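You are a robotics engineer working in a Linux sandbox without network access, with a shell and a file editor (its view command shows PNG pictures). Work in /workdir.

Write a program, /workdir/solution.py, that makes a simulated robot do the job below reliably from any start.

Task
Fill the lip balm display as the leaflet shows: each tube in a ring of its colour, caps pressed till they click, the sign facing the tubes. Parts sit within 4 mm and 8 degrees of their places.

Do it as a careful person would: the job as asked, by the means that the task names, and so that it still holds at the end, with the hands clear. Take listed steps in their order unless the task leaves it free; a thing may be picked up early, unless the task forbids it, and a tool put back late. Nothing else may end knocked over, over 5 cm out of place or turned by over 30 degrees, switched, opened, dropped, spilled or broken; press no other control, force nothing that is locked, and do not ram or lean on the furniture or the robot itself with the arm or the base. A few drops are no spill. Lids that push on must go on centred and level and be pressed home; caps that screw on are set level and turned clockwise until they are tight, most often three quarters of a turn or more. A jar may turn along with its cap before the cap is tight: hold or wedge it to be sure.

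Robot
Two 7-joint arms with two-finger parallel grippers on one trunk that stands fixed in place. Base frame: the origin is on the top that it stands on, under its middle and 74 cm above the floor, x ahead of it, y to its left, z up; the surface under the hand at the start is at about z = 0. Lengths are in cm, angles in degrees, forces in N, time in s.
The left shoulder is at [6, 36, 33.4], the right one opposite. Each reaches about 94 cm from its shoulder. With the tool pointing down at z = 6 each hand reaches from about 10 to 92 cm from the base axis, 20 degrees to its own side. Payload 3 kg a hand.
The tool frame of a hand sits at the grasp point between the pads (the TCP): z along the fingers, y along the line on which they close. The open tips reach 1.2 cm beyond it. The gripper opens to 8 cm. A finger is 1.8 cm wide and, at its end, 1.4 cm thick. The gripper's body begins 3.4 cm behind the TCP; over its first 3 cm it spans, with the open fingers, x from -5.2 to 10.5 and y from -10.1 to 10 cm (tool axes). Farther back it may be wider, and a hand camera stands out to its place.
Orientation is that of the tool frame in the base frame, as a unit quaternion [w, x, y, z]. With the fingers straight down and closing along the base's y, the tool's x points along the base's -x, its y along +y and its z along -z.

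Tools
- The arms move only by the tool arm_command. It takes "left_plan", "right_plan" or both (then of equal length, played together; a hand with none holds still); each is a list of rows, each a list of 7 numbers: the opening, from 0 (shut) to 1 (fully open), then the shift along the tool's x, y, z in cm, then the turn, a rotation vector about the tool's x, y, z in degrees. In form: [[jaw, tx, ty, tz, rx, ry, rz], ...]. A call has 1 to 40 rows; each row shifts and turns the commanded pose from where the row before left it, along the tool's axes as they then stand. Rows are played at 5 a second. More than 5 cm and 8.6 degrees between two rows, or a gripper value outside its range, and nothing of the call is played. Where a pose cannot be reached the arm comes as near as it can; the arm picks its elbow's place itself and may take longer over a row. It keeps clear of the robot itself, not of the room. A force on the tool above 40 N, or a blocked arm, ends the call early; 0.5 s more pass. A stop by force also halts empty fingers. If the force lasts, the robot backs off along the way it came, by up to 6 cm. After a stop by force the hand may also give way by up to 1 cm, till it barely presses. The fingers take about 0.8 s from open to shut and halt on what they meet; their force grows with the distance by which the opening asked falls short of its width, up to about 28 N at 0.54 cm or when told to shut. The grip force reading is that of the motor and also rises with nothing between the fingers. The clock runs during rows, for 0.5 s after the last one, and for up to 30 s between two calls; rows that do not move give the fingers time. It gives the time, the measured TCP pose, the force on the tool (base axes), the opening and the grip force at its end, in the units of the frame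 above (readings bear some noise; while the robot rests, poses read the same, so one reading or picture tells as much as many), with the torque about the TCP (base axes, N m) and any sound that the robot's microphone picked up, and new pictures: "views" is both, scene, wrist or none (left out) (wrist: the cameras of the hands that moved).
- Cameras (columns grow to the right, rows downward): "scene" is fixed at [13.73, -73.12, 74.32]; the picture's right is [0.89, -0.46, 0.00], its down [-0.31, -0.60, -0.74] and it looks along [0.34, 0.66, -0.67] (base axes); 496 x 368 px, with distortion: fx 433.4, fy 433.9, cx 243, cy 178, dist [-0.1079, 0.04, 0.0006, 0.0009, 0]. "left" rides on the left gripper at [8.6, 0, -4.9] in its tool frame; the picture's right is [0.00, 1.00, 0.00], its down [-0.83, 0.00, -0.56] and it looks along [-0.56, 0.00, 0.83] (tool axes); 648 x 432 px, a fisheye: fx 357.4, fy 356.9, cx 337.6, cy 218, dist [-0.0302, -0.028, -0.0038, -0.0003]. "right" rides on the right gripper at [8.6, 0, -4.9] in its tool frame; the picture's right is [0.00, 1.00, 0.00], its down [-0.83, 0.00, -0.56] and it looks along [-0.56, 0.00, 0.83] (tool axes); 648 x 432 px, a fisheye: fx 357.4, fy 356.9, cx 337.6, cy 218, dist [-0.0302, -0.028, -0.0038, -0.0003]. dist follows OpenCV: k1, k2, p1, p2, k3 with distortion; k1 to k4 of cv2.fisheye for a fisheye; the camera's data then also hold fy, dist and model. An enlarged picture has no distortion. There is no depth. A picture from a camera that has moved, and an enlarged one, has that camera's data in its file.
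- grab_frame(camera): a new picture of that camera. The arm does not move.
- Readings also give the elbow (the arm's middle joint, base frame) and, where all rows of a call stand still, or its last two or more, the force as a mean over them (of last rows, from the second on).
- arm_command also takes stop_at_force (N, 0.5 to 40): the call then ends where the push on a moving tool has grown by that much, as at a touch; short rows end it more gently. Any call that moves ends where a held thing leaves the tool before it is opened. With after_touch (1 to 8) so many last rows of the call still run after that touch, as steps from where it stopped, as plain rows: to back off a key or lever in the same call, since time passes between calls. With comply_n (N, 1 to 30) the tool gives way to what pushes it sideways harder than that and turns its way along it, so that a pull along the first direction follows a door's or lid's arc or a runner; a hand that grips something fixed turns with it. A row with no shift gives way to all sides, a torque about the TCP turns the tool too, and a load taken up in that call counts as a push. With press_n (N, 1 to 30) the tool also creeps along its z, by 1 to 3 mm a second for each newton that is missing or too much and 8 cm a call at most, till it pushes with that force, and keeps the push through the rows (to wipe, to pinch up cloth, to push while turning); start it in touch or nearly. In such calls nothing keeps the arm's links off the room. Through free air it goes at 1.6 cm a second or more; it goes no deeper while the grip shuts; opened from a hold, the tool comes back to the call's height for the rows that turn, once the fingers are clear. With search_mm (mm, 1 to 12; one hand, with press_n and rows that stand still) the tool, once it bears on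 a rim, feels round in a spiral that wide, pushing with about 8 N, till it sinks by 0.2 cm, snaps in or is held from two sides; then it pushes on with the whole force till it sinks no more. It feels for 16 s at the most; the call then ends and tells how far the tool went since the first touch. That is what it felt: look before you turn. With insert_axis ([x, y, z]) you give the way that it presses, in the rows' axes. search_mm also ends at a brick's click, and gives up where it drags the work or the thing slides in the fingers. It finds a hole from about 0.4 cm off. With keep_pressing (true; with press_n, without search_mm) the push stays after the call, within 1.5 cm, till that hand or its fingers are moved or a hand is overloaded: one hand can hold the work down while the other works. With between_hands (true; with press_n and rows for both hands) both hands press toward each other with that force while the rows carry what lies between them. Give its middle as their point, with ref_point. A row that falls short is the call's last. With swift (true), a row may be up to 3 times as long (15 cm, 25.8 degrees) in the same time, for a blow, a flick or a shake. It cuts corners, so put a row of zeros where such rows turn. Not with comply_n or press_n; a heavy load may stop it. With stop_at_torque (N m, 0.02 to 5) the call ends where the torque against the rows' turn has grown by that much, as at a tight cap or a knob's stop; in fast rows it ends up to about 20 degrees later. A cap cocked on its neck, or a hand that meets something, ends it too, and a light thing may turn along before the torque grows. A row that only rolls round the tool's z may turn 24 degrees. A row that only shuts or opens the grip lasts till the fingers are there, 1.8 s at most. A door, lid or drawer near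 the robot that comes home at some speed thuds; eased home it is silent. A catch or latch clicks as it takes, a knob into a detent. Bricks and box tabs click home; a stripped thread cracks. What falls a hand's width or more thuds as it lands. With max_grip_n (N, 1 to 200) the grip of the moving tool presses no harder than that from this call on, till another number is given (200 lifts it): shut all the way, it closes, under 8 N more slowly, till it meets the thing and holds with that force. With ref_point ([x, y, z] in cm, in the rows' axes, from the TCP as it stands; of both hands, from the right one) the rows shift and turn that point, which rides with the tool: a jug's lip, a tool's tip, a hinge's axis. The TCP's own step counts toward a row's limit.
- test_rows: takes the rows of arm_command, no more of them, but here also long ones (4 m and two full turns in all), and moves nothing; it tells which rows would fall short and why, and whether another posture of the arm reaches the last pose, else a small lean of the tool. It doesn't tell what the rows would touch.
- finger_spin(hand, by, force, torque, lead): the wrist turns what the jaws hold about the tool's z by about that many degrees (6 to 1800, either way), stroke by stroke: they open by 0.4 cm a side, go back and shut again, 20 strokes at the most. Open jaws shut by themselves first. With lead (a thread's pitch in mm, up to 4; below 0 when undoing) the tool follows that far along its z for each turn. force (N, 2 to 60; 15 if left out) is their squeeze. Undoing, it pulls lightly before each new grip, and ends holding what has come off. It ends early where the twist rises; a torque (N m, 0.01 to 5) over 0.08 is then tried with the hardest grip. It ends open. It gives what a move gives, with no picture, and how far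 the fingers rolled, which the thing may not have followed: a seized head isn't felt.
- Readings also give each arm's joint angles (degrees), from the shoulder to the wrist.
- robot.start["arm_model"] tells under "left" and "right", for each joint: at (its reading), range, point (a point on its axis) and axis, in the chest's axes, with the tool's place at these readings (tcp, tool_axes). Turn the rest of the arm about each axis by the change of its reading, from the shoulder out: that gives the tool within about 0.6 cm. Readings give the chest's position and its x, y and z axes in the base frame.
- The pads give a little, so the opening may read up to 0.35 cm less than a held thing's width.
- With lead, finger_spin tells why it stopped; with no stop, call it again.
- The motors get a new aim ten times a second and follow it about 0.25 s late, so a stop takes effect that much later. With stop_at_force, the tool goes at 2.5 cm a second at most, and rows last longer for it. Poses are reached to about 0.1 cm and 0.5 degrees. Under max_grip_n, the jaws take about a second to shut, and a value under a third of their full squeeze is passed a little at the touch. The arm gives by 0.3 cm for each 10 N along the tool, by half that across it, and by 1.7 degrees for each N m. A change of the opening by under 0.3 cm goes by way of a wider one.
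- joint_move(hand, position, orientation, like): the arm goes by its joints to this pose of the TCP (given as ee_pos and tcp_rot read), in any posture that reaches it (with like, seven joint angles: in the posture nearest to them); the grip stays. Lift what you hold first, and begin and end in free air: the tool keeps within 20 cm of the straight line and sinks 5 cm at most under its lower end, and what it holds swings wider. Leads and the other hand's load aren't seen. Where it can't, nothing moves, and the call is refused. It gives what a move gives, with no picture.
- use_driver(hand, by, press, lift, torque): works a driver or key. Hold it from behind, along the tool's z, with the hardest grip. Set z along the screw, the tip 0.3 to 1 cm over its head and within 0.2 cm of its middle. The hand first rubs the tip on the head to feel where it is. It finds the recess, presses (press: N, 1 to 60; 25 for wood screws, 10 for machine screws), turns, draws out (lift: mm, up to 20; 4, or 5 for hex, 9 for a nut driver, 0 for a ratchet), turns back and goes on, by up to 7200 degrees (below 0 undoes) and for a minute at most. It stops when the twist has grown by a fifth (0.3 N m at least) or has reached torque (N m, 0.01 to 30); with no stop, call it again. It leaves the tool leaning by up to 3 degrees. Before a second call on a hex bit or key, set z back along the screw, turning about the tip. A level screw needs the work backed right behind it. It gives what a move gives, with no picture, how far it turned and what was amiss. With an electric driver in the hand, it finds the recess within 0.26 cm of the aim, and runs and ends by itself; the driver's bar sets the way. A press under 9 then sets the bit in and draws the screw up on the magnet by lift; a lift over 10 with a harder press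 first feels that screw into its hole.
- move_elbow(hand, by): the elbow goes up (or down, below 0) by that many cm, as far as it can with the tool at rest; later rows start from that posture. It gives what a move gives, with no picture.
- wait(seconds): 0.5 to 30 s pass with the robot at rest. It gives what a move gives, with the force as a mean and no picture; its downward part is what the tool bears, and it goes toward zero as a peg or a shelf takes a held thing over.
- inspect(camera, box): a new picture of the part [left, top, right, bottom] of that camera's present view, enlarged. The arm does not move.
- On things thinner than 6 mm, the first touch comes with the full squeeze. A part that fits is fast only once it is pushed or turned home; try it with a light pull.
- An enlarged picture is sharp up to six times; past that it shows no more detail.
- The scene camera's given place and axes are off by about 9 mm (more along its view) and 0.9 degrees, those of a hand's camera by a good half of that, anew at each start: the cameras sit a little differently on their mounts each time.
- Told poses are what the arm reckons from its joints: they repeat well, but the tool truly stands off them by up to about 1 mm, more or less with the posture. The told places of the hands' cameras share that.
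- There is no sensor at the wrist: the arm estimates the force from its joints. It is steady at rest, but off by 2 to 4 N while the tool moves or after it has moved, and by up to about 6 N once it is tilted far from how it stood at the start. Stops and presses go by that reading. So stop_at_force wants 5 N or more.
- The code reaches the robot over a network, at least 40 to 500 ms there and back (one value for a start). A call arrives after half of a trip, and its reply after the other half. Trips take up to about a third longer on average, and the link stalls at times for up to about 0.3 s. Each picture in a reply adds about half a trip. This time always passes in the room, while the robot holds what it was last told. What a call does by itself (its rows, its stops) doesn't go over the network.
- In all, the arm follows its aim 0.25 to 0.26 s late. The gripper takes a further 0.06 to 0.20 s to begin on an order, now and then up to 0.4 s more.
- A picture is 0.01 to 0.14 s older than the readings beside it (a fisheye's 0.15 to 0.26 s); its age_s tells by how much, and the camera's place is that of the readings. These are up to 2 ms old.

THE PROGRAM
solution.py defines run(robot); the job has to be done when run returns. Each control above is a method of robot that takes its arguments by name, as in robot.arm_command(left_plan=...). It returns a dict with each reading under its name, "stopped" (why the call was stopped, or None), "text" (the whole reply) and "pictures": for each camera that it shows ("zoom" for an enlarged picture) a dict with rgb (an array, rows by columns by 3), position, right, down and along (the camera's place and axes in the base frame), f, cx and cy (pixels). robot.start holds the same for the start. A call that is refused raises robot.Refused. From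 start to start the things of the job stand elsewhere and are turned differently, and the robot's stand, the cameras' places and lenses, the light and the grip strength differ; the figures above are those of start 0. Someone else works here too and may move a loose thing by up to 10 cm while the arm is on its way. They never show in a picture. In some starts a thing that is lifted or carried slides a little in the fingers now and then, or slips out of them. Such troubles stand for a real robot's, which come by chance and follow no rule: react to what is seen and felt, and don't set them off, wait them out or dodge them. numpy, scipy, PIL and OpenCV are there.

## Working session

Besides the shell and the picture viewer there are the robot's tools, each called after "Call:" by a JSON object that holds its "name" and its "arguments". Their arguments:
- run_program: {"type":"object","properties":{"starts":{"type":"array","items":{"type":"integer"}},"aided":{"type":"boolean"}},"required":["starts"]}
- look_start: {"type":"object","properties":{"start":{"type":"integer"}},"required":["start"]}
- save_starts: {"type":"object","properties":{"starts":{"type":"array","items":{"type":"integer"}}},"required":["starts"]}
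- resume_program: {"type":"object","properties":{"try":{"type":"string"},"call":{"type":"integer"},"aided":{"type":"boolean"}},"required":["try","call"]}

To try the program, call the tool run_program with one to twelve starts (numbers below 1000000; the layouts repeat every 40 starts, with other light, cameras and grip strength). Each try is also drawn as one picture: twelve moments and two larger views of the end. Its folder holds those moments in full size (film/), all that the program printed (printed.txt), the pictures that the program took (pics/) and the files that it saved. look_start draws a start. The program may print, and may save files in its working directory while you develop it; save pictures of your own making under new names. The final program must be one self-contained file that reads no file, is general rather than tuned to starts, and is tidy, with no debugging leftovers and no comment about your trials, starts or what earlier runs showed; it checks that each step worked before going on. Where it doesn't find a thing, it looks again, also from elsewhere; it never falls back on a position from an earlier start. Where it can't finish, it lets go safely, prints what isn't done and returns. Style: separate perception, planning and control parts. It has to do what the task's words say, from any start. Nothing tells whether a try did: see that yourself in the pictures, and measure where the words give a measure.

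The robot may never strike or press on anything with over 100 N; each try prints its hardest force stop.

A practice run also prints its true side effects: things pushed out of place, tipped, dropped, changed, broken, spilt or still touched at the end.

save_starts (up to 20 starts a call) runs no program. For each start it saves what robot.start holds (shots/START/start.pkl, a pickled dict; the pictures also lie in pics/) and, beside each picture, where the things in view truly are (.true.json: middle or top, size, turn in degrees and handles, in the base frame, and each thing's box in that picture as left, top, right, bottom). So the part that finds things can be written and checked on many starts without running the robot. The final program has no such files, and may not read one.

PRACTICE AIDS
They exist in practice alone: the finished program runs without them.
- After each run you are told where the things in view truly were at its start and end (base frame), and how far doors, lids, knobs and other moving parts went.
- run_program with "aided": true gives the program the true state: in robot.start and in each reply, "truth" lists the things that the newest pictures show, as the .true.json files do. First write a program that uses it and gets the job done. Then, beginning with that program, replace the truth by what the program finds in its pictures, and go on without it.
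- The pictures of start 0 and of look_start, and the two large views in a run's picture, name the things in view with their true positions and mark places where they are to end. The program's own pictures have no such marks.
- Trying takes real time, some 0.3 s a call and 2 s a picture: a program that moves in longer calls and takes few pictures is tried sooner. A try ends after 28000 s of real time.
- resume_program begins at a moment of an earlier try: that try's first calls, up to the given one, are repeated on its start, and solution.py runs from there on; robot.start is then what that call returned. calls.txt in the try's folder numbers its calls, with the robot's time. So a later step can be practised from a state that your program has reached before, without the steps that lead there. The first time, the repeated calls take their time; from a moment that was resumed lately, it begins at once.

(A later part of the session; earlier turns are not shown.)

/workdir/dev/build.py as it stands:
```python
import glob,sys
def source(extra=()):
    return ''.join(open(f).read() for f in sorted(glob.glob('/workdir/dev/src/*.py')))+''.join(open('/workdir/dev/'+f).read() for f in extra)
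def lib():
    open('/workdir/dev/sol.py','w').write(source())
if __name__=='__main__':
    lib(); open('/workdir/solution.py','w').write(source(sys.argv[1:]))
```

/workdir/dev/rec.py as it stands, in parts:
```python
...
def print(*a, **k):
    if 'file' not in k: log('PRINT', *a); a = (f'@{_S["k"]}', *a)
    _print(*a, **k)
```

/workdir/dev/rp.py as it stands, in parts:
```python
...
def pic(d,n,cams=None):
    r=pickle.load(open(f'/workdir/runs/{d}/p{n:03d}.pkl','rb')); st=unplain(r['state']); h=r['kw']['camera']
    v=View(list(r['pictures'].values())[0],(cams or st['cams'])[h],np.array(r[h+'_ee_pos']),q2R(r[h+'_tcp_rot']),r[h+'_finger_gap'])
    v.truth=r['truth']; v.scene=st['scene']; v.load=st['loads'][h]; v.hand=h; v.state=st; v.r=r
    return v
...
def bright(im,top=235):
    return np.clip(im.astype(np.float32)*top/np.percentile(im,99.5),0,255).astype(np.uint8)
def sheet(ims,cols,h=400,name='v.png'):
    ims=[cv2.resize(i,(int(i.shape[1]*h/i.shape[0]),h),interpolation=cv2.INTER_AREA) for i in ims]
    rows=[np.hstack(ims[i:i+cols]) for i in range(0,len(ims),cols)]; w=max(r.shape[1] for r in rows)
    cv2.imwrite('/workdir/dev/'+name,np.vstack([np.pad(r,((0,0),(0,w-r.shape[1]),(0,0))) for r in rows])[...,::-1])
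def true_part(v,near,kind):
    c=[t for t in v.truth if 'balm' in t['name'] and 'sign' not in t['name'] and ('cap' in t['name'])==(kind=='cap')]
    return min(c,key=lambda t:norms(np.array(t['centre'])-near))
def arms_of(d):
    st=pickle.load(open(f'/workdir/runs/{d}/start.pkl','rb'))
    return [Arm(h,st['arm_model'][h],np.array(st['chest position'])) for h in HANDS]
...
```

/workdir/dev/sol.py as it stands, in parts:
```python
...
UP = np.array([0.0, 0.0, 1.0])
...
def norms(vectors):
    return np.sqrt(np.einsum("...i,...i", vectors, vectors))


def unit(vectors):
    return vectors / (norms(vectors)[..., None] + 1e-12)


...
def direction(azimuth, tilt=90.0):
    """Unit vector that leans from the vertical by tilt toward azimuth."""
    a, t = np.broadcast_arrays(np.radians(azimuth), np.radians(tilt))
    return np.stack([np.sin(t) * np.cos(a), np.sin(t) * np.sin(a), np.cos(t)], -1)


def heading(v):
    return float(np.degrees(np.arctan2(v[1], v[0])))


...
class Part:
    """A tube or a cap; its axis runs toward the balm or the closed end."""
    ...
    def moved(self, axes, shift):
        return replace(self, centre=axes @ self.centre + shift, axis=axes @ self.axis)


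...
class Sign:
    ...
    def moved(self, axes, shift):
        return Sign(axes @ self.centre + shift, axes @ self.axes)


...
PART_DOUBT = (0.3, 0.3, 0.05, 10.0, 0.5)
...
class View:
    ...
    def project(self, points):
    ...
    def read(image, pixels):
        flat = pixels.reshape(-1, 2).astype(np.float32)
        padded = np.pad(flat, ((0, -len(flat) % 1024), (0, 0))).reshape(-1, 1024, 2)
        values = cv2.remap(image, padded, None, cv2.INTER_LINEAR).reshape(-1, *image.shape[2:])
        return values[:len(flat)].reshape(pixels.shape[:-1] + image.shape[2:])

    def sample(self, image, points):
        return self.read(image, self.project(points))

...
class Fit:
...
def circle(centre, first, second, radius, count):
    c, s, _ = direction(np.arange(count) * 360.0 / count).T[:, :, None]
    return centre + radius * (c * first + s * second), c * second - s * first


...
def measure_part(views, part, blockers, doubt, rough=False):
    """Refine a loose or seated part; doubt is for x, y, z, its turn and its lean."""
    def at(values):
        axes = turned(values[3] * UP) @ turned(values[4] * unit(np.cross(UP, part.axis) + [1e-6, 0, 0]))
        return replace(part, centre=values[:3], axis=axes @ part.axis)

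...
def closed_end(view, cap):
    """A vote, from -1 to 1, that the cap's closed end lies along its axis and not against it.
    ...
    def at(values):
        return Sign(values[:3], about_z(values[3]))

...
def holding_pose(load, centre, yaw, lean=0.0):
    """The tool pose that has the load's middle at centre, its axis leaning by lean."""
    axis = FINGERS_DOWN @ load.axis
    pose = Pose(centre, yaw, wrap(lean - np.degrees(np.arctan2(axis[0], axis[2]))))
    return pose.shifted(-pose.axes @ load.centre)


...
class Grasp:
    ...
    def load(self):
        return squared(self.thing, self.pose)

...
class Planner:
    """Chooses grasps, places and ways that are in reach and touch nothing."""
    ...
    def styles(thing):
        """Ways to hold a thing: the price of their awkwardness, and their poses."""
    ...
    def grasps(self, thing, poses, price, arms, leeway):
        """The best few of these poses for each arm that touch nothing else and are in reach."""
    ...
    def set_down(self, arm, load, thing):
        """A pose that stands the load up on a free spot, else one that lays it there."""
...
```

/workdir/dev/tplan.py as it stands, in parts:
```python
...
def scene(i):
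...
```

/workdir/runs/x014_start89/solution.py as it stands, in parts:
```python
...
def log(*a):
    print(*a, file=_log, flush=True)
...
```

```bash
cd /workdir/dev; cat ../runs/018_start193/printed.txt | head -12 | cut -c1-150; ./lg 018_start193 560 720 150 | cut -c1-150 | head -90
```

```text
@354 the orange tube slipped from the fingers
@551 the cap's top was in doubt
@575 the white cap slipped from the fingers
@674 the cap's top was in doubt
@675 no white cap is in sight and in reach
@720 ) if sign else self.watcher.sight_part(hand, grasp)
                                                              ~~~~~~~~~~~~~~~~~~~~~~~^^^^^^^^^^^^^
  File "solution.py", line 2006, in sight_part
    views = [hand.look()]
             ~~~~~~~~~^^
  File "solution.py", line 1786, in look
    return self.view(self.robot.grab_frame(camera=self.name)["pictures"][self.name])
  #563 p138 [204, 82, 470, 348]
    measure_part white cap [21.77 35.71  1.1 ] d [ 0.19 -0.04  0.05] sup 0.95 err [0.07 0.01 0.  ] yaw 67.0 tilt 0
    find_parts w(21.4,35.7)0.37 oL(25.9,37.0)0.21
  #567 p139 [270, 273, 410, 413]
    measure_part white cap [21.75 35.7   1.08] d [-0.02 -0.01 -0.02] sup 0.92 err [ 0.05  0.   -0.02] yaw 67.0 tilt 0
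put_down @571
  #572 p140 [195, 146, 481, 432]
    measure_load [-0.6   0.03  0.7 ] -46.8 d [-0.31  0.03  0.05] 6.6 sup 1.00 err [ 0.2   0.04 -0.17] yaw 67.0 tilt 0 own 6.6
PRINT the white cap slipped from the fingers
look_everywhere @576
  #580 p141 
  #582 p142 
  #584 p143 
  #586 p144 
  #588 p145 
  #590 p146 
  #593 p147 
  #595 p148 
  #597 p149 
  #599 p150 
  #601 p151 
  #603 p152 
    measure_block [31.33 -1.19  0.05] -74.42 d [0.04 0.02 0.08] sup 0.74 err [-0.07  0.11  0.05] yaw -74.0 tilt 0
take_stock @603
  #608 p153 [208, 90, 462, 344]
  #611 p154 [210, 92, 462, 344]
  #614 p155 [212, 91, 464, 343]
    measure_block [31.28 -1.16  0.07] -74.13 d [-0.05  0.02  0.02] sup 0.99 err [-0.12  0.14  0.07] yaw -74.0 tilt 0
    measure_part orange tube [30.37  5.76  5.87] d [ 0.02  0.01 -0.19] sup 0.30 err [-0.13  0.06 -0.13] yaw -116.0 tilt 0
    measure_part orange tube [30.39  5.77  6.4 ] d [ 0.04  0.02 -0.11] sup 0.34 err [-0.11  0.07  0.4 ] yaw -116.0 tilt 0
    height_in_seat orange tube None
    measure_part white cap [30.38  5.76  8.73] d [ 0.03  0.02 -0.04] sup 0.76 err [-0.12  0.06  0.03] yaw 42.0 tilt 0
    measure_part white cap [30.38  5.76  8.75] d [ 0.03  0.02 -0.46] sup 0.73 err [-0.12  0.06  0.05] yaw 42.0 tilt 0
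    height_in_seat white cap -0.04
    measure_part purple tube [31.6   1.29  5.78] d [-0.01 -0.03 -0.28] sup 0.36 err [-0.1   0.09 -0.22] yaw 130.0 tilt 0
    measure_part purple tube [31.61  1.29  6.44] d [-0.   -0.03 -0.08] sup 0.38 err [-0.09  0.09  0.44] yaw 130.0 tilt 0
    height_in_seat purple tube None
    measure_part white cap [31.59  1.27  8.71] d [-0.02 -0.05 -0.05] sup 0.82 err [-0.11  0.07  0.01] yaw -17.0 tilt 0
    measure_part white cap [31.78  1.42  9.11] d [ 0.17  0.1  -0.11] sup 0.43 err [0.08 0.22 0.41] yaw -17.0 tilt 0
    height_in_seat white cap -0.05
    measure_part purple tube [32.82 -3.13  5.78] d [-0.05 -0.02 -0.29] sup 0.32 err [-0.08  0.07 -0.22] yaw 91.0 tilt 0
    measure_part purple tube [32.83 -3.14  6.46] d [-0.04 -0.03 -0.06] sup 0.35 err [-0.07  0.06  0.46] yaw 91.0 tilt 0
    height_in_seat purple tube None
    measure_part white cap [32.81 -3.13  8.7 ] d [-0.06 -0.03 -0.06] sup 0.79 err [-0.09  0.07  0.  ] yaw 106.0 tilt 0
    measure_part white cap [32.81 -3.13  8.72] d [-0.06 -0.03 -0.5 ] sup 0.78 err [-0.09  0.07  0.02] yaw 106.0 tilt 0
    height_in_seat white cap -0.06
    measure_part orange tube [34.1  -7.58  5.79] d [-0.02 -0.05 -0.28] sup 0.35 err [-0.1   0.12 -0.21] yaw -150.0 tilt 0
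    measure_part orange tube [34.1  -7.59  6.46] d [-0.02 -0.06 -0.06] sup 0.34 err [-0.1   0.11  0.46] yaw -150.0 tilt 0
    height_in_seat orange tube None
    measure_part white cap [34.1  -7.58  8.69] d [-0.02 -0.05 -0.08] sup 0.76 err [-0.1   0.12 -0.01] yaw 63.0 tilt 0
    measure_part white cap [34.1  -7.57  8.7 ] d [-0.03 -0.05 -0.51] sup 0.77 err [-0.1   0.13  0.  ] yaw 63.0 tilt 0
    height_in_seat white cap -0.06
    measure_part green tube [26.02  2.08  4.05] d [ 0.04 -0.03 -0.22] sup 0.29 err [-0.08  0.08 -0.15] yaw -51.0 tilt 0
    measure_part green tube [26.01  2.07  4.65] d [ 0.03 -0.04 -0.06] sup 0.40 err [-0.09  0.07  0.45] yaw -51.0 tilt 0
    height_in_seat green tube None
    measure_part white cap [26.    2.06  6.92] d [ 0.02 -0.05 -0.04] sup 0.87 err [-0.1   0.06  0.02] yaw -72.0 tilt 0
    measure_part white cap [26.    2.06  6.94] d [ 0.02 -0.05 -0.48] sup 0.86 err [-0.1   0.06  0.04] yaw -72.0 tilt 0
    height_in_seat white cap -0.04
    measure_part orange tube [27.21 -2.34  4.02] d [-0.03 -0.03 -0.25] sup 0.31 err [-0.09  0.16 -0.18] yaw -144.0 tilt 0
    measure_part orange tube [27.2  -2.35  4.65] d [-0.03 -0.04 -0.06] sup 0.33 err [-0.1   0.15  0.45] yaw -144.0 tilt 0
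    height_in_seat orange tube None
    measure_part white cap [27.21 -2.35  6.91] d [-0.03 -0.04 -0.05] sup 0.85 err [-0.09  0.15  0.01] yaw -41.0 tilt 0
    measure_part white cap [27.2  -2.35  6.93] d [-0.03 -0.04 -0.48] sup 0.83 err [-0.1   0.15  0.03] yaw -41.0 tilt 0
    height_in_seat white cap -0.05
    measure_part green tube [28.53 -6.75  4.21] d [ 0.03 -0.01 -0.06] sup 0.70 err [-0.07  0.15  0.01] yaw 82.0 tilt 0
    measure_part green tube [28.52 -6.73  4.3 ] d [ 0.03  0.01 -0.42] sup 0.68 err [-0.08  0.17  0.1 ] yaw 82.0 tilt 0
    height_in_seat green tube -0.06
    measure_part white cap [28.52 -6.81  7.02] d [ 0.03 -0.07  0.06] sup 0.17 err [ 1.22 -4.31  0.12] yaw -41.0 tilt 0
    measure_part white cap [28.43 -6.75  7.4 ] d [-0.06 -0.01 -0.02] sup 0.12 err [ 1.13 -4.25  0.5 ] yaw -41.0 tilt 0
    height_in_seat white cap None
    measure_sign [43.54 28.55  6.55] -90.0 sup 0.76 err [0.04 0.05 0.05] yaw -90.0 tilt 0
    measure_sign [ 48.76 -26.2    6.46] 90.6 sup 0.15 err [  5.26 -54.7   -0.04] yaw -90.0 tilt 0
    measure_sign [ 28.06 -56.3    6.5 ] -179.9 sup 0.20 err [-15.44 -84.8    0.  ] yaw -90.0 tilt 0
    measure_sign [29.62 55.87  6.43] -0.1 sup 0.15 err [-13.88  27.37  -0.07] yaw -90.0 tilt 0
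    find_parts wL(41.8,16.0)0.60 g(35.2,-49.2)0.24 gL(28.0,-48.5)0.22 w(39.6,47.0)0.21
attempt @614 cap 6
check_ends @614
  #620 p156 [283, 165, 391, 273]
  #625 p157 [283, 165, 391, 273]
    measure_part white cap [41.71 15.98  0.82] d [-0.06 -0.02 -0.  ] sup 0.98 err [-0.09  0.08  0.02] yaw -14.0 tilt 90
    closed_end -1.0
    measure_part white cap [41.73 16.08  0.84] d [-0.04  0.08  0.02] sup 0.92 err [-0.07  0.18  0.04] yaw -14.0 tilt 90
    closed_end -0.73
pick @628 left white cap [41.77 16.    0.82] pose [41.69 15.64  1.7 ] -103 35.0 gap 3.2 cost 1.7
  #631 p158 
    measure_part white cap [41.87 15.93  0.83] d [ 0.1  -0.07  0.01] sup 0.58 err [0.07 0.03 0.03] yaw -14.0 tilt 90
    find_parts wL(41.7,15.8)0.95
  #634 p159 [266, 259, 408, 401]
    measure_part white cap [41.88 15.92  0.85] d [ 0.01 -0.01  0.02] sup 0.65 err [0.08 0.02 0.05] yaw -14.0 tilt 90
put_down @638
```

```bash
cd /workdir/dev; ./lg 018_start193 520 576 170 all | grep -v "measure_part\|height_in" | cut -c1-170 | tail -32; echo; ./lg 018_start193 638 720 150 | grep -v "measure_part\|height_in\|measure_sign\|  #[0-9]* p[0-9]* $" | cut -c1-150 | head -70; grep -n "true\|truth" ../runs/018_start193/printed.txt | head
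```

```text
    closed_end 1.0
    closed_end 1.0
PRINT the cap's top was in doubt
  #552 t1018 arm r 6  [28.03, 35.76, 15.18] F [1.2, -0.2, 2.4] g 3.27 q [45, 62, 43, 61, -19, 73, -103]
attempt @552 cap 6
  #553 t1024 arm r 15  [41.41, -0.68, 30.97] F [0.3, 0.7, 0.6] g 3.27 q [-4, -10, 47, 129, 8, 58, -118]
  #554 t1030 arm r 28  [31.81, -66.67, 31.84] F [-0.7, 0.8, 1.4] g 3.27 q [-67, -26, 16, 146, 8, 59, -7]
pick @555 left white cap [21.57 35.75  1.05] pose [21.76 35.72  1.8 ] 350 40.0 gap 3.2 cost 4.4
  #557 t1038 arm l 29  [30.75, 38.93, 13.62] F [0.0, 0.9, 0.7] g 3.21 q [7, -19, -18, 170, -3, 48, -167]
  #558 p137 [200, 82, 466, 348]
  #560 t1040 arm l 3  [30.74, 38.97, 16.5] F [-0.2, 1.3, -0.4] g 3.21 q [4, -25, -15, 169, -3, 55, -166]
  #561 t1042 arm l 8  [30.67, 32.36, 16.51] F [-0.6, 0.4, -0.3] g 3.21 q [18, -24, -9, 169, -8, 55, -184]
  #562 t1044 arm l 5  [30.66, 32.45, 13.53] F [0.2, -0.5, 0.6] g 3.21 q [18, -18, -10, 170, -9, 48, -183]
  #563 p138 [204, 82, 470, 348]
    find_parts w(21.4,35.7)0.37 oL(25.9,37.0)0.21
  #564 t1046 arm l 3  [30.65, 32.44, 17.93] F [-0.6, 0.9, -0.3] g 3.21 q [18, -27, -9, 168, -9, 58, -183]
  #565 t1052 arm l 27  [22.03, 35.75, 17.91] F [0.9, 0.7, 0.4] g 3.21 q [-25, -32, 35, 170, 11, 78, -17]
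  #566 t1055 arm l 12  [21.9, 35.58, 4.36] F [-0.7, 0.9, 0.2] g 3.21 q [-35, 9, 35, 169, -15, 44, 6]
  #567 p139 [270, 273, 410, 413]
  #568 t1057 arm l 3  [21.91, 35.7, 4.1] F [-0.4, 1.9, -0.9] g 3.21 q [-35, 10, 35, 170, -16, 43, 7]
  #569 t1059 arm l 7 {'stop_at_force': 8.0} [21.95, 35.71, 1.76] F [-0.1, 1.5, 0.1] g 3.21 q [-35, 18, 31, 167, -26, 41, 14]
  #570 t1060 arm l 2  [21.95, 35.71, 1.76] F [0.0, 1.5, -0.3] g 1.59 q [-35, 18, 31, 167, -26, 41, 14]
  #571 t1062 arm l 6  [21.99, 35.72, 5.25] F [-0.4, 0.0, 0.0] g 1.59 q [-38, 6, 39, 170, -12, 46, 4]
put_down @571
  #572 p140 [195, 146, 481, 432]
    measure_load [-0.6   0.03  0.7 ] -46.8 d [-0.31  0.03  0.05] 6.6 sup 1.00 err [ 0.2   0.04 -0.17] yaw 67.0 tilt 0 own 6.6
  #573 t1065 arm l 6  [21.96, 35.55, 19.95] F [-0.7, 2.0, -1.1] g 1.59 q [-26, -36, 36, 169, 12, 83, -19]
  #574 t1068 arm l 13  [45.98, 9.92, 20.09] F [1.4, 0.9, 1.0] g 1.59 q [-3, 35, 50, 104, -32, 103, 0]
  #575 t1072 arm l 13  [46.09, 9.87, 4.89] F [0.3, -1.7, -0.5] g 0.0 q [2, 52, 42, 102, -41, 92, 6] stopped in row 13 (left hand): the held thing left the tool; the comma
PRINT the white cap slipped from the fingers
  #576 t1074 arm l 6  [46.08, 9.86, 8.84] F [0.7, -0.4, 0.6] g 0.0 q [1, 47, 44, 104, -39, 95, 5]
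look_everywhere @576

put_down @638
  #639 p160 [197, 150, 479, 432]
    measure_load [0.02 0.03 0.75] 53.1 d [ 0.25  0.03 -0.19] 1.9 sup 0.74 err [0.09 0.03 0.18] yaw -14.0 tilt 90 own 87.9
look_round @645
    find_parts w(46.4,10.2)0.34
attempt @655 cap 6
pick @656 left white cap [46.42 10.21  1.05] pose [46.42 10.21  1.7 ] 250 0.0 gap 3.2 cost 0.0
    find_parts w(46.2,9.8)0.81
  #662 p165 [260, 220, 414, 374]
    closed_end -1.0
check_ends @662
  #665 p166 [282, 161, 390, 269]
  #670 p167 [283, 160, 391, 268]
  #674 p168 [271, 148, 403, 280]
    closed_end -1.0
    closed_end -1.0
    closed_end 0.01
PRINT the cap's top was in doubt
attempt @675 cap 6
PRINT no white cap is in sight and in reach
look_everywhere @676
    measure_block [31.31 -1.21  0.08] -74.34 d [ 0.03 -0.05  0.01] sup 0.81 err [-0.09  0.09  0.08] yaw -74.0 tilt 0
take_stock @704
  #707 p181 [210, 92, 462, 344]
  #710 p182 [211, 90, 463, 342]
  #715 p183 [210, 90, 462, 342]
    measure_block [31.27 -1.18  0.04] -74.15 d [-0.04  0.04 -0.04] sup 1.00 err [-0.13  0.12  0.04] yaw -74.0 tilt 0
    find_parts w(46.1,10.1)0.44 gL(35.3,-49.7)0.33 gL(27.9,-48.3)0.25 wL(39.6,47.1)0.22
attempt @715 cap 6
pick @718 left white cap [46.1  10.1   1.05] pose [46.1 10.1  1.7] 240 0.0 gap 3.2 cost 0.0
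Traceback (most recent call last):
  File "solution.py", line 2420, in run
    try: print('undone', job.do())
                         ~~~~~~^^
  File "solution.py", line 2332, in do
    self.work()
    ~~~~~~~~~^^
  File "solution.py", line 2309, in work
    self.trying(self.attempt, *step)
    ~~~~~~~~~~~^^^^^^^^^^^^^^^^^^^^^
  File "solution.py", line 2283, in trying
    action(*arguments)
    ~~~~~~^^^^^^^^^^^^
  File "solution.py", line 2408, in g
    return f(s, *a, **k)
  File "solution.py", line 2274, in attempt
    self.pick(hand, transfer.grasp)
    ~~~~~~~~~^^^^^^^^^^^^^^^^^^^^^^
  File "solution.py", line 2408, in g
    return f(s, *a, **k)
  File "solution.py", line 2107, in pick
    thing = self.watcher.sight_sign(hand, grasp) if sign else self.watcher.sight_part(hand, grasp)
                                                              ~~~~~~~~~~~~~~~~~~~~~~~^^^^^^^^^^^^^
  File "solution.py", line 2006, in sight_part
    views = [hand.look()]
             ~~~~~~~~~^^
  File "solution.py", line 1786, in look
    return self.view(self.robot.grab_frame(camera=self.name)["pictures"][self.name])
                     ~~~~~~~~~~~~~~~~~~~~~^^^^^^^^^^^^^^^^^^
  File "solution.py", line 2360, in call
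    assert _S['k'] < _S.get('limit', 720), 'dev limit'
           ^^^^^^^^^^^^^^^^^^^^^^^^^^^^^^
AssertionError: dev limit

PRINT ) if sign else self.watcher.sight_part(hand, grasp)
                                                              ~~~~~~~~~~~~~~~~~~~~~~~^^^^^^^^^^^^^
  File "solution.py", line 2006, in sight_part
    views = [hand.look()]
             ~~~~~~~~~^^
  File "solution.py", line 1786, in look
```

```bash
cd /workdir/dev; export OMP_NUM_THREADS=1; python - <<'EOF'
from rp import *
d='018_start193'; ims=[]
for n in (134,135,136,156,157,165,166,167,168):
    v=pic(d,n); c=v.scene.loose[0].centre if len(v.scene.loose)==1 else None
    t=true_part(v,c if c is not None else np.array([21.7,35.7,1]),'cap'); print(n,v.hand,{k:t[k] for k in t if k not in('box','name','size')})
    ims.append(v.picture['rgb'])
sheet(ims,5,300)
EOF
```

```text
134 right {'centre': [21.7, 35.7, 1.1], 'yaw': 67.0, 'tilt': 0, 'foot_top_z': [0.0, 2.1]}
135 right {'centre': [21.7, 35.7, 1.1], 'yaw': 67.0, 'tilt': 0, 'foot_top_z': [0.0, 2.1]}
136 right {'centre': [21.7, 35.7, 1.1], 'yaw': 67.0, 'tilt': 0, 'foot_top_z': [0.0, 2.1]}
156 right {'centre': [41.8, 15.9, 0.8], 'yaw': -14.0, 'tilt': 90, 'foot_top_z': [-0.3, 2.0]}
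157 right {'centre': [41.8, 15.9, 0.8], 'yaw': -14.0, 'tilt': 90, 'foot_top_z': [-0.3, 2.0]}
165 left {'centre': [46.2, 10.0, 1.1], 'yaw': -41.0, 'tilt': 180, 'foot_top_z': [0.0, 2.1]}
166 left {'centre': [46.2, 10.0, 1.1], 'yaw': -41.0, 'tilt': 180, 'foot_top_z': [0.0, 2.1]}
167 left {'centre': [46.2, 10.0, 1.1], 'yaw': -41.0, 'tilt': 180, 'foot_top_z': [0.0, 2.1]}
168 left {'centre': [46.2, 10.0, 1.1], 'yaw': -41.0, 'tilt': 180, 'foot_top_z': [0.0, 2.1]}
```

View /workdir/dev/v.png

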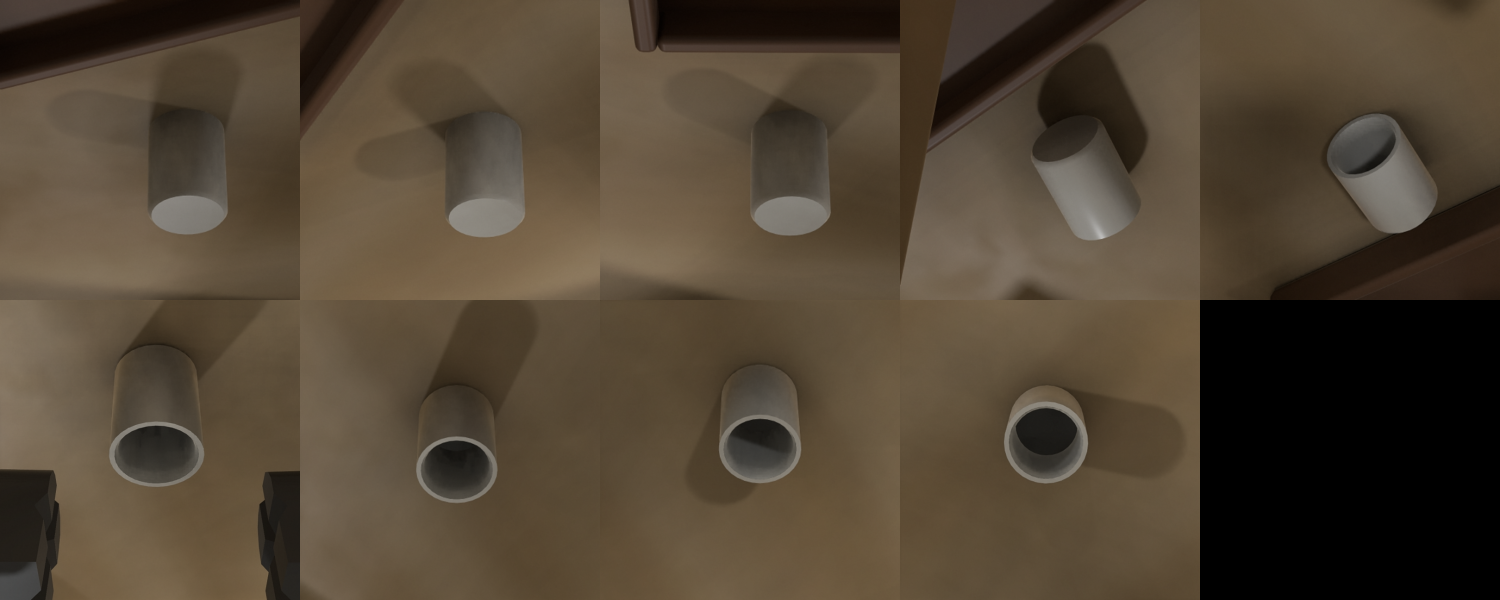

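```bash
cd /workdir/dev; export OMP_NUM_THREADS=1; ./lg 018_start193 628 646 170 all | cut -c1-170; python - <<'EOF'
from rp import *
d='018_start193'
for n in (156,157,158,159):
    v=pic(d,n); c=v.scene.loose[0]; print(n,c.centre,c.axis,c.ends_known,'eye',v.eye-c.centre, closed_end(v,c))
v=pic(d,160); print(v.load, v.load.moved(v.tool_axes,v.tool_at))
sheet([pic(d,n).picture['rgb'] for n in (158,159,160,161)],4,330)
EOF
```

```text
pick @628 left white cap [41.77 16.    0.82] pose [41.69 15.64  1.7 ] -103 35.0 gap 3.2 cost 1.7
  #629 t1194 arm l 22  [41.62, 15.64, 16.15] F [1.3, -1.3, 1.0] g 3.24 q [43, 4, -2, 142, -37, 58, -36]
  #630 t1196 arm l 7  [41.69, 15.62, 8.75] F [0.4, -1.2, 1.2] g 3.24 q [45, 15, -6, 142, -41, 48, -30]
  #631 p158 
    measure_part white cap [41.87 15.93  0.83] d [ 0.1  -0.07  0.01] sup 0.58 err [0.07 0.03 0.03] yaw -14.0 tilt 90
    find_parts wL(41.7,15.8)0.95
  #632 t1198 arm l 6  [41.8, 15.57, 5.41] F [2.3, -1.3, 1.1] g 3.24 q [45, 20, -6, 140, -44, 45, -26]
  #633 t1200 arm l 3  [41.81, 15.54, 3.99] F [1.2, -1.5, 2.4] g 3.24 q [45, 23, -6, 139, -43, 44, -26]
  #634 p159 [266, 259, 408, 401]
    measure_part white cap [41.88 15.92  0.85] d [ 0.01 -0.01  0.02] sup 0.65 err [0.08 0.02 0.05] yaw -14.0 tilt 90
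  #635 t1201 arm l 3  [41.79, 15.57, 3.63] F [-0.9, -0.1, 1.0] g 3.24 q [45, 23, -6, 139, -44, 44, -26]
  #636 t1203 arm l 6 {'stop_at_force': 8.0} [41.8, 15.58, 1.75] F [0.6, -1.2, 1.0] g 3.24 q [45, 26, -7, 138, -46, 42, -23]
  #637 t1205 arm l 2  [41.8, 15.58, 1.75] F [0.2, -1.5, 1.2] g 1.56 q [45, 26, -7, 138, -46, 42, -23]
  #638 t1207 arm l 6  [41.76, 15.61, 5.18] F [0.3, -1.6, 0.2] g 1.56 q [45, 21, -6, 140, -43, 45, -27]
put_down @638
  #639 p160 [197, 150, 479, 432]
    measure_load [0.02 0.03 0.75] 53.1 d [ 0.25  0.03 -0.19] 1.9 sup 0.74 err [0.09 0.03 0.18] yaw -14.0 tilt 90 own 87.9
  #640 t1209 arm l 4  [41.76, 15.6, 12.41] F [0.5, -1.7, -0.4] g 1.56 q [44, 9, -4, 142, -39, 53, -33]
  #641 t1213 arm l 15  [46.43, 10.01, 12.36] F [0.2, 1.1, -0.2] g 1.56 q [10, 26, 18, 117, 9, 70, -156]
  #642 t1215 arm l 7  [46.44, 10.04, 4.84] F [-0.1, 2.2, 0.2] g 1.56 q [10, 35, 17, 116, 6, 62, -157]
  #643 t1218 arm l 12 {'stop_at_force': 6.0} [46.39, 10.03, 1.85] F [0.6, 0.7, 2.7] g 1.56 q [11, 39, 17, 115, 6, 60, -157]
  #644 t1219 arm l 2  [46.38, 10.03, 1.76] F [-0.7, 0.7, -0.1] g 2.28 q [11, 39, 17, 115, 6, 60, -157]
  #645 t1222 arm l 8  [46.37, 10.0, 9.77] F [-0.4, 1.1, -0.6] g 2.28 q [10, 28, 18, 117, 8, 67, -157]
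look_round @645
156 [41.77 16.    0.82] [0.23 0.97 0.  ] False eye [ 6.75  9.6  16.57] -1.0
157 [41.77 16.    0.82] [0.23 0.97 0.  ] False eye [ -9.36 -12.64  12.96] -0.42564323426602146
158 [41.77 16.    0.82] [-0.23 -0.97 -0.  ] True eye [ 0.69  3.36 17.15] 1.0
159 [41.77 16.    0.82] [-0.23 -0.97 -0.  ] True eye [ 0.76  3.25 12.4 ] 1.0
Part(kind='cap', colour='white', centre=array([-0.23,  0.  ,  0.94]), axis=array([-0.82, -0.  , -0.57]), score=0.5993480302813945, ends_known=True) Part(kind='cap', colour='white', centre=array([41.84, 15.95,  4.27]), axis=array([-0.23, -0.97,  0.  ]), score=0.5993480302813945, ends_known=True)
```

View /workdir/dev/v.png

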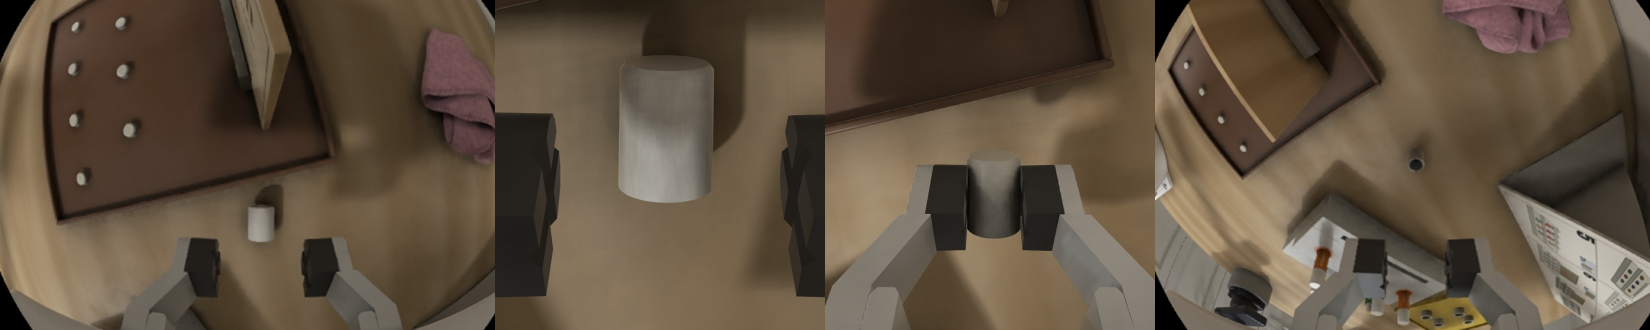

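```bash
cd /workdir/dev; export OMP_NUM_THREADS=1; ls ../runs | cut -c1-3 | sort | uniq -c | tr '\n' ' '; cat > tends.py <<'EOF'
from rp import *
out=[]
for dd in sorted(sum((glob.glob('/workdir/runs/'+g) for g in sys.argv[2:]),[])):
    d=dd.split('/')[-1]
    for f in sorted(glob.glob(dd+'/p[0-9]*.pkl')):
        n=int(f[-7:-4])
        try: v=pic(d,n)
        except Exception as e: continue
        if v.fisheye or v.load is not None or v.scene is None or v.focal[0]<600: continue
        for t in v.truth or []:
            if 'cap' not in t['name'] or t['centre'][2]>2.2: continue
            c=np.array(t['centre'],float)
            if norms(c-v.eye)>25 or norms(v.project(c)-np.array(v.size[::-1])/2)>0.25*v.size[0]: continue
            if t['tilt']<15: axes=[UP]
            elif t['tilt']>165: axes=[-UP]
            else: axes=[direction(a) for a in np.arange(0,180,20.)]
            fits=[measure_part([v],Part('cap','white',c,a),[],PART_DOUBT,rough=True) for a in axes]
            p,s=max(fits,key=lambda f:f[1])
            if s<.4: continue
            end=np.sign((v.eye-p.centre)@p.axis); nrm=end*p.axis; mid=p.centre+nrm*1.05
            facing=unit(v.eye-mid)@nrm
            e1=unit(v.eye-mid-((v.eye-mid)@nrm)*nrm); e2=np.cross(nrm,e1)
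            g=np.linspace(-1.1,1.1,56); P=mid+g[:,None,None]*e1+g[None,:,None]*e2
            v.classes={}
            out.append(dict(d=d,n=n,tilt=t['tilt'],yaw=t['yaw'],facing=facing,sup=s,head=heading(nrm),patch=v.sample(v.picture['rgb'],P),old=closed_end(v,p)*end,part=(p.centre,p.axis)))
pickle.dump(out,open(sys.argv[1],'wb')); print(len(out),sum(o['tilt']>15 for o in out))
EOF
time python tends.py ends0.pkl '01[2-8]_*'
```

```text
      1 003       1 004       1 005       1 006       1 007       1 008      12 009       1 010       9 011       1 012       4 013      12 014      10 015       1 016       1 017      10 018       1 019 350 54
real	0m58.153s
user	0m45.880s
sys	0m7.410s
```

```bash
cd /workdir/dev; export OMP_NUM_THREADS=1; cat > tshow.py <<'EOF'
from rp import *
O=pickle.load(open(sys.argv[1],'rb'))
S=[(k,o) for k,o in enumerate(O) if eval(sys.argv[2])]
ims=[]
for k,o in S:
    im=cv2.resize(bright(o['patch']),(90,90)); im=np.pad(im,((12,0),(0,2),(0,0)))
    cv2.putText(im,f"{k} {o['old']:.1f} f{o['facing']:.1f}",(0,10),0,.36,(255,255,0)); ims.append(im)
sheet(ims,16,102)
EOF
python tshow.py ends0.pkl "o['tilt']>15 or o['old']<0.5"
```

```text
(no output)
```

View /workdir/dev/v.png

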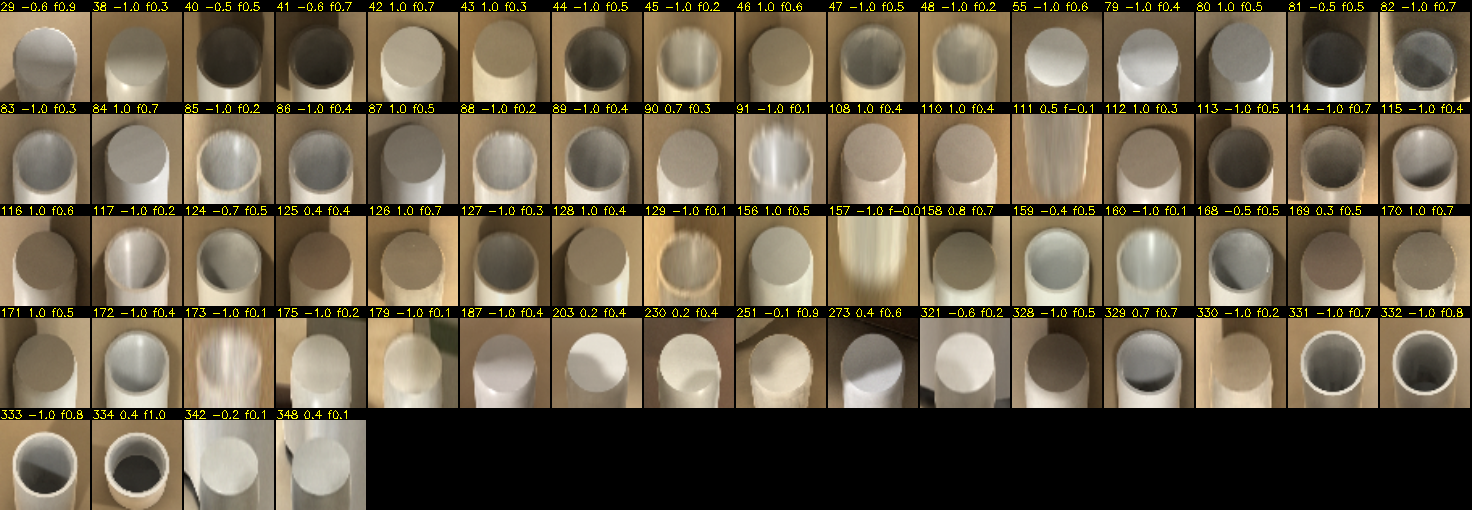

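```bash
cd /workdir/dev; export OMP_NUM_THREADS=1; cat > tend2.py <<'EOF'
from rp import *
O=pickle.load(open('ends0.pkl','rb'))
OPEN={40,41,44,45,47,48,81,82,83,85,86,88,89,91,113,114,115,117,124,127,129,159,160,168,172,173,329,331,332,333,334}
R=np.arange(0.3,1.0,0.02); A=np.arange(0,360,7.5)
D=[]
for k,o in enumerate(O):
    if o['facing']<0.12: continue
    v=pic(o['d'],o['n']); c,ax=o['part']; nrm=np.sign((v.eye-c)@ax)*ax; mid=c+1.05*nrm
    e1=unit(v.eye-mid-((v.eye-mid)@nrm)*nrm); e2=np.cross(nrm,e1)
    P=mid+R[:,None,None]*(np.cos(np.radians(A))[:,None]*e1+np.sin(np.radians(A))[:,None]*e2)
    D.append(dict(k=k,open=k in OPEN,f=o['facing'],pol=v.sample(v.tone,P),old=o['old'],tilt=o['tilt'],scale=v.focal[0]/norms(v.eye-mid)))
pickle.dump(D,open('pol0.pkl','wb'))
for lab in (True,False):
    S=[np.median(np.linalg.norm(d['pol'][2:]-d['pol'][:-2],axis=-1),axis=1) for d in D if d['open']==lab and d['f']>.3]
    for q in (5,50,95): print(lab,q,(np.percentile(S,q,axis=0)[8:30]*100).astype(int))
print((R[1:-1][8:30]*100).round())
EOF
python tend2.py
```

```text
True 5 [ 2  1  2  2  2  2  2  2  2  2  5  8 10 10  1  3  7  6  6  2  1  1]
True 50 [ 3  3  3  3  3  3  3  4  4  4  7 13 19 14  5 10 26 31 16  5  4  3]
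True 95 [ 5  6  6  6  6  6  7  9 11 14 12 29 44 21 23 18 46 71 37  9  6  6]
False 5 [0 0 0 0 0 0 0 0 0 0 1 2 9 8 5 3 2 2 1 1 1 1]
False 50 [ 1  1  1  1  1  1  1  1  1  1  2  5 25 28 15  5  4  3  3  3  3  3]
False 95 [ 3  3  3  3  3  3  3  3  3  3  5 13 43 59 32 19 14 10  7  7  6  6]
[48. 50. 52. 54. 56. 58. 60. 62. 64. 66. 68. 70. 72. 74. 76. 78. 80. 82. 84. 86. 88. 90.]
```

```bash
cd /workdir/dev; export OMP_NUM_THREADS=1; cat > tend3.py <<'EOF'
import pickle,numpy as np
D=pickle.load(open('pol0.pkl','rb')); R=np.arange(0.3,1.0,0.02); A=np.arange(0,360,7.5)
ix=lambda r:int(round((r-.3)/.02))
def edge(d,r): return np.linalg.norm(d['pol'][ix(r)+1]-d['pol'][ix(r)-1],axis=-1)
F={'f1':lambda d:np.log((np.median(np.maximum(edge(d,.8),edge(d,.82)))+.01)/(np.median(edge(d,.76))+.01)),
 'f1b':lambda d:np.median(np.log((np.maximum(edge(d,.8),edge(d,.82))+.02)/(np.maximum(edge(d,.74),edge(d,.76))+.02))),
 'f1c':lambda d:np.median(np.log((edge(d,.82)+.02)/(edge(d,.76)+.02))),
 'rim':lambda d:np.median(d['pol'][ix(.76),:,2]-d['pol'][ix(.66),:,2]),
 'inner':lambda d:np.log(np.percentile(np.linalg.norm(d['pol'][ix(.4):ix(.62),2:]-d['pol'][ix(.4):ix(.62),:-2],axis=-1),50)),
 }
for name,f in F.items():
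  for lo,hi in ((.12,.3),(.3,.6),(.6,.8),(.8,1.01)):
    o=np.sort([f(d) for d in D if d['open'] and lo<=d['f']<hi]); c=np.sort([f(d) for d in D if not d['open'] and lo<=d['f']<hi])
    print(name,lo,'open',len(o),np.round(o[:3],2),np.round(np.median(o),2),'closed',len(c),np.round(np.median(c),2),np.round(c[-4:],2))
EOF
python tend3.py
```

```text
f1 0.12 open 5 [-0.14 -0.1  -0.05] -0.05 closed 12 -0.74 [-0.56 -0.51 -0.36 -0.13]
f1 0.3 open 14 [-0.46 -0.39 -0.36] 1.29 closed 110 -0.91 [1.27 1.37 1.57 1.85]
f1 0.6 open 5 [-0.5   1.88  2.02] 2.02 closed 152 -1.01 [0.07 0.12 0.47 2.01]
f1 0.8 open 3 [3.16 3.36 3.57] 3.36 closed 42 -0.41 [0.76 0.78 0.82 1.19]
f1b 0.12 open 5 [-0.49 -0.24  0.03] 0.03 closed 12 -0.91 [-0.64 -0.58 -0.53 -0.51]
f1b 0.3 open 14 [-0.69 -0.48 -0.36] 0.48 closed 110 -1.32 [0.43 0.48 0.58 0.69]
f1b 0.6 open 5 [-0.78  0.79  1.03] 1.03 closed 152 -1.33 [-0.27 -0.13 -0.12  0.63]
f1b 0.8 open 3 [1.12 1.5  1.76] 1.5 closed 42 -0.57 [0.27 0.36 0.4  0.5 ]
f1c 0.12 open 5 [-0.68 -0.57 -0.02] -0.02 closed 12 -0.81 [-0.58 -0.47 -0.47 -0.41]
f1c 0.3 open 14 [-0.96 -0.85 -0.84] 1.05 closed 110 -0.88 [0.29 0.32 0.46 0.76]
f1c 0.6 open 5 [-0.71  1.75  1.81] 1.81 closed 152 -0.75 [-0.02  0.    0.09  0.87]
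f1c 0.8 open 3 [2.66 2.8  3.01] 2.8 closed 42 -0.55 [0.27 0.36 0.4  0.59]
rim 0.12 open 5 [-0.02  0.03  0.03] 0.03 closed 12 -0.26 [-0.2  -0.12  0.04  0.05]
rim 0.3 open 14 [0.02 0.03 0.06] 0.15 closed 110 -0.24 [0.19 0.21 0.22 0.32]
rim 0.6 open 5 [-0.02  0.06  0.1 ] 0.1 closed 152 -0.31 [0.02 0.13 0.17 0.17]
rim 0.8 open 3 [0.36 0.4  0.51] 0.4 closed 42 -0.21 [-0.05 -0.04  0.01  0.04]
inner 0.12 open 5 [-3.28 -3.1  -2.92] -2.92 closed 12 -3.92 [-3.65 -3.65 -3.63 -3.55]
inner 0.3 open 14 [-3.43 -3.12 -3.08] -3.01 closed 110 -3.85 [-3.22 -3.14 -3.12 -3.04]
inner 0.6 open 5 [-2.96 -2.95 -2.87] -2.87 closed 152 -3.79 [-3.05 -3.   -2.93 -2.89]
inner 0.8 open 3 [-3.11 -2.75 -2.61] -2.75 closed 42 -4.09 [-3.51 -3.27 -3.24 -3.09]
```

```bash
cd /workdir/dev; export OMP_NUM_THREADS=1; cat > tend4.py <<'EOF'
from rp import *
exec(open('tend3.py').read().split('for name,f')[0])
O=pickle.load(open('ends0.pkl','rb'))
S=[d for d in D if d['f']>.3 and (d['open'] and F['f1c'](d)<.8 or not d['open'] and (F['f1c'](d)>.25 or F['rim'](d)>.1))]
ims=[]
for d in S:
    o=O[d['k']]; im=cv2.resize(bright(o['patch']),(150,150),interpolation=cv2.INTER_CUBIC)
    for a in np.radians(np.arange(0,360,45)): cv2.circle(im,(int(74.5+.76/1.12*75*np.cos(a)),int(74.5+.76/1.12*75*np.sin(a))),1,(255,0,0),-1)
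    im=np.pad(im,((12,0),(0,2),(0,0))); cv2.putText(im,f"{d['k']} {'O' if d['open'] else 'C'} {F['f1c'](d):.1f} r{F['rim'](d):.2f} f{d['f']:.1f}",(0,10),0,.36,(255,255,0)); ims.append(im)
sheet(ims,10,162)
d='018_start193'; v=pic(d,168); sc=v.scene; sc.loose[0].axis=-UP; pl=Planner(arms_of(d),sc); p=sc.loose[0]; print(p)
for price,ps in sorted(Planner.styles(p),key=lambda s:s[0])[:14]:
    ps=ps(); G=pl.grasps(p,ps,price,pl.arms,0.)
    print(round(price,1),ps[0].pitch,round(ps[0].at[2],1),len(G),[(round(g.cost,1),round(holding_pose(g.load,np.zeros(3),0.).pitch),pl.set_down(g.arm,g.load,p)) for g in G[:1]])
EOF
python tend4.py | cut -c1-200
```

```text
Part(kind='cap', colour='white', centre=array([46.42, 10.21,  1.05]), axis=array([-0., -0., -1.]), score=0.3350614634197704, ends_known=False)
0.3 40.0 1.8 4 [(np.float64(0.4), -140, None)]
0.3 50.0 1.8 3 [(np.float64(1.5), -130, None)]
0.4 40.0 1.9 4 [(np.float64(0.4), -140, None)]
0.4 50.0 1.9 3 [(np.float64(1.5), -130, None)]
0.7 40.0 2.2 4 [(np.float64(0.7), -140, None)]
0.7 50.0 2.2 3 [(np.float64(1.8), -130, None)]
0.7 55.0 1.7 0 []
0.8 55.0 1.9 2 [(np.float64(2.6), -125, None)]
0.9 58.0 1.7 0 []
1.0 30.0 1.8 4 [(np.float64(1.0), -150, None)]
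1.0 60.0 1.7 0 []
1.0 58.0 1.9 0 []
1.1 55.0 2.2 2 [(np.float64(2.9), -125, None)]
1.1 40.0 2.5 4 [(np.float64(1.1), -140, None)]
```

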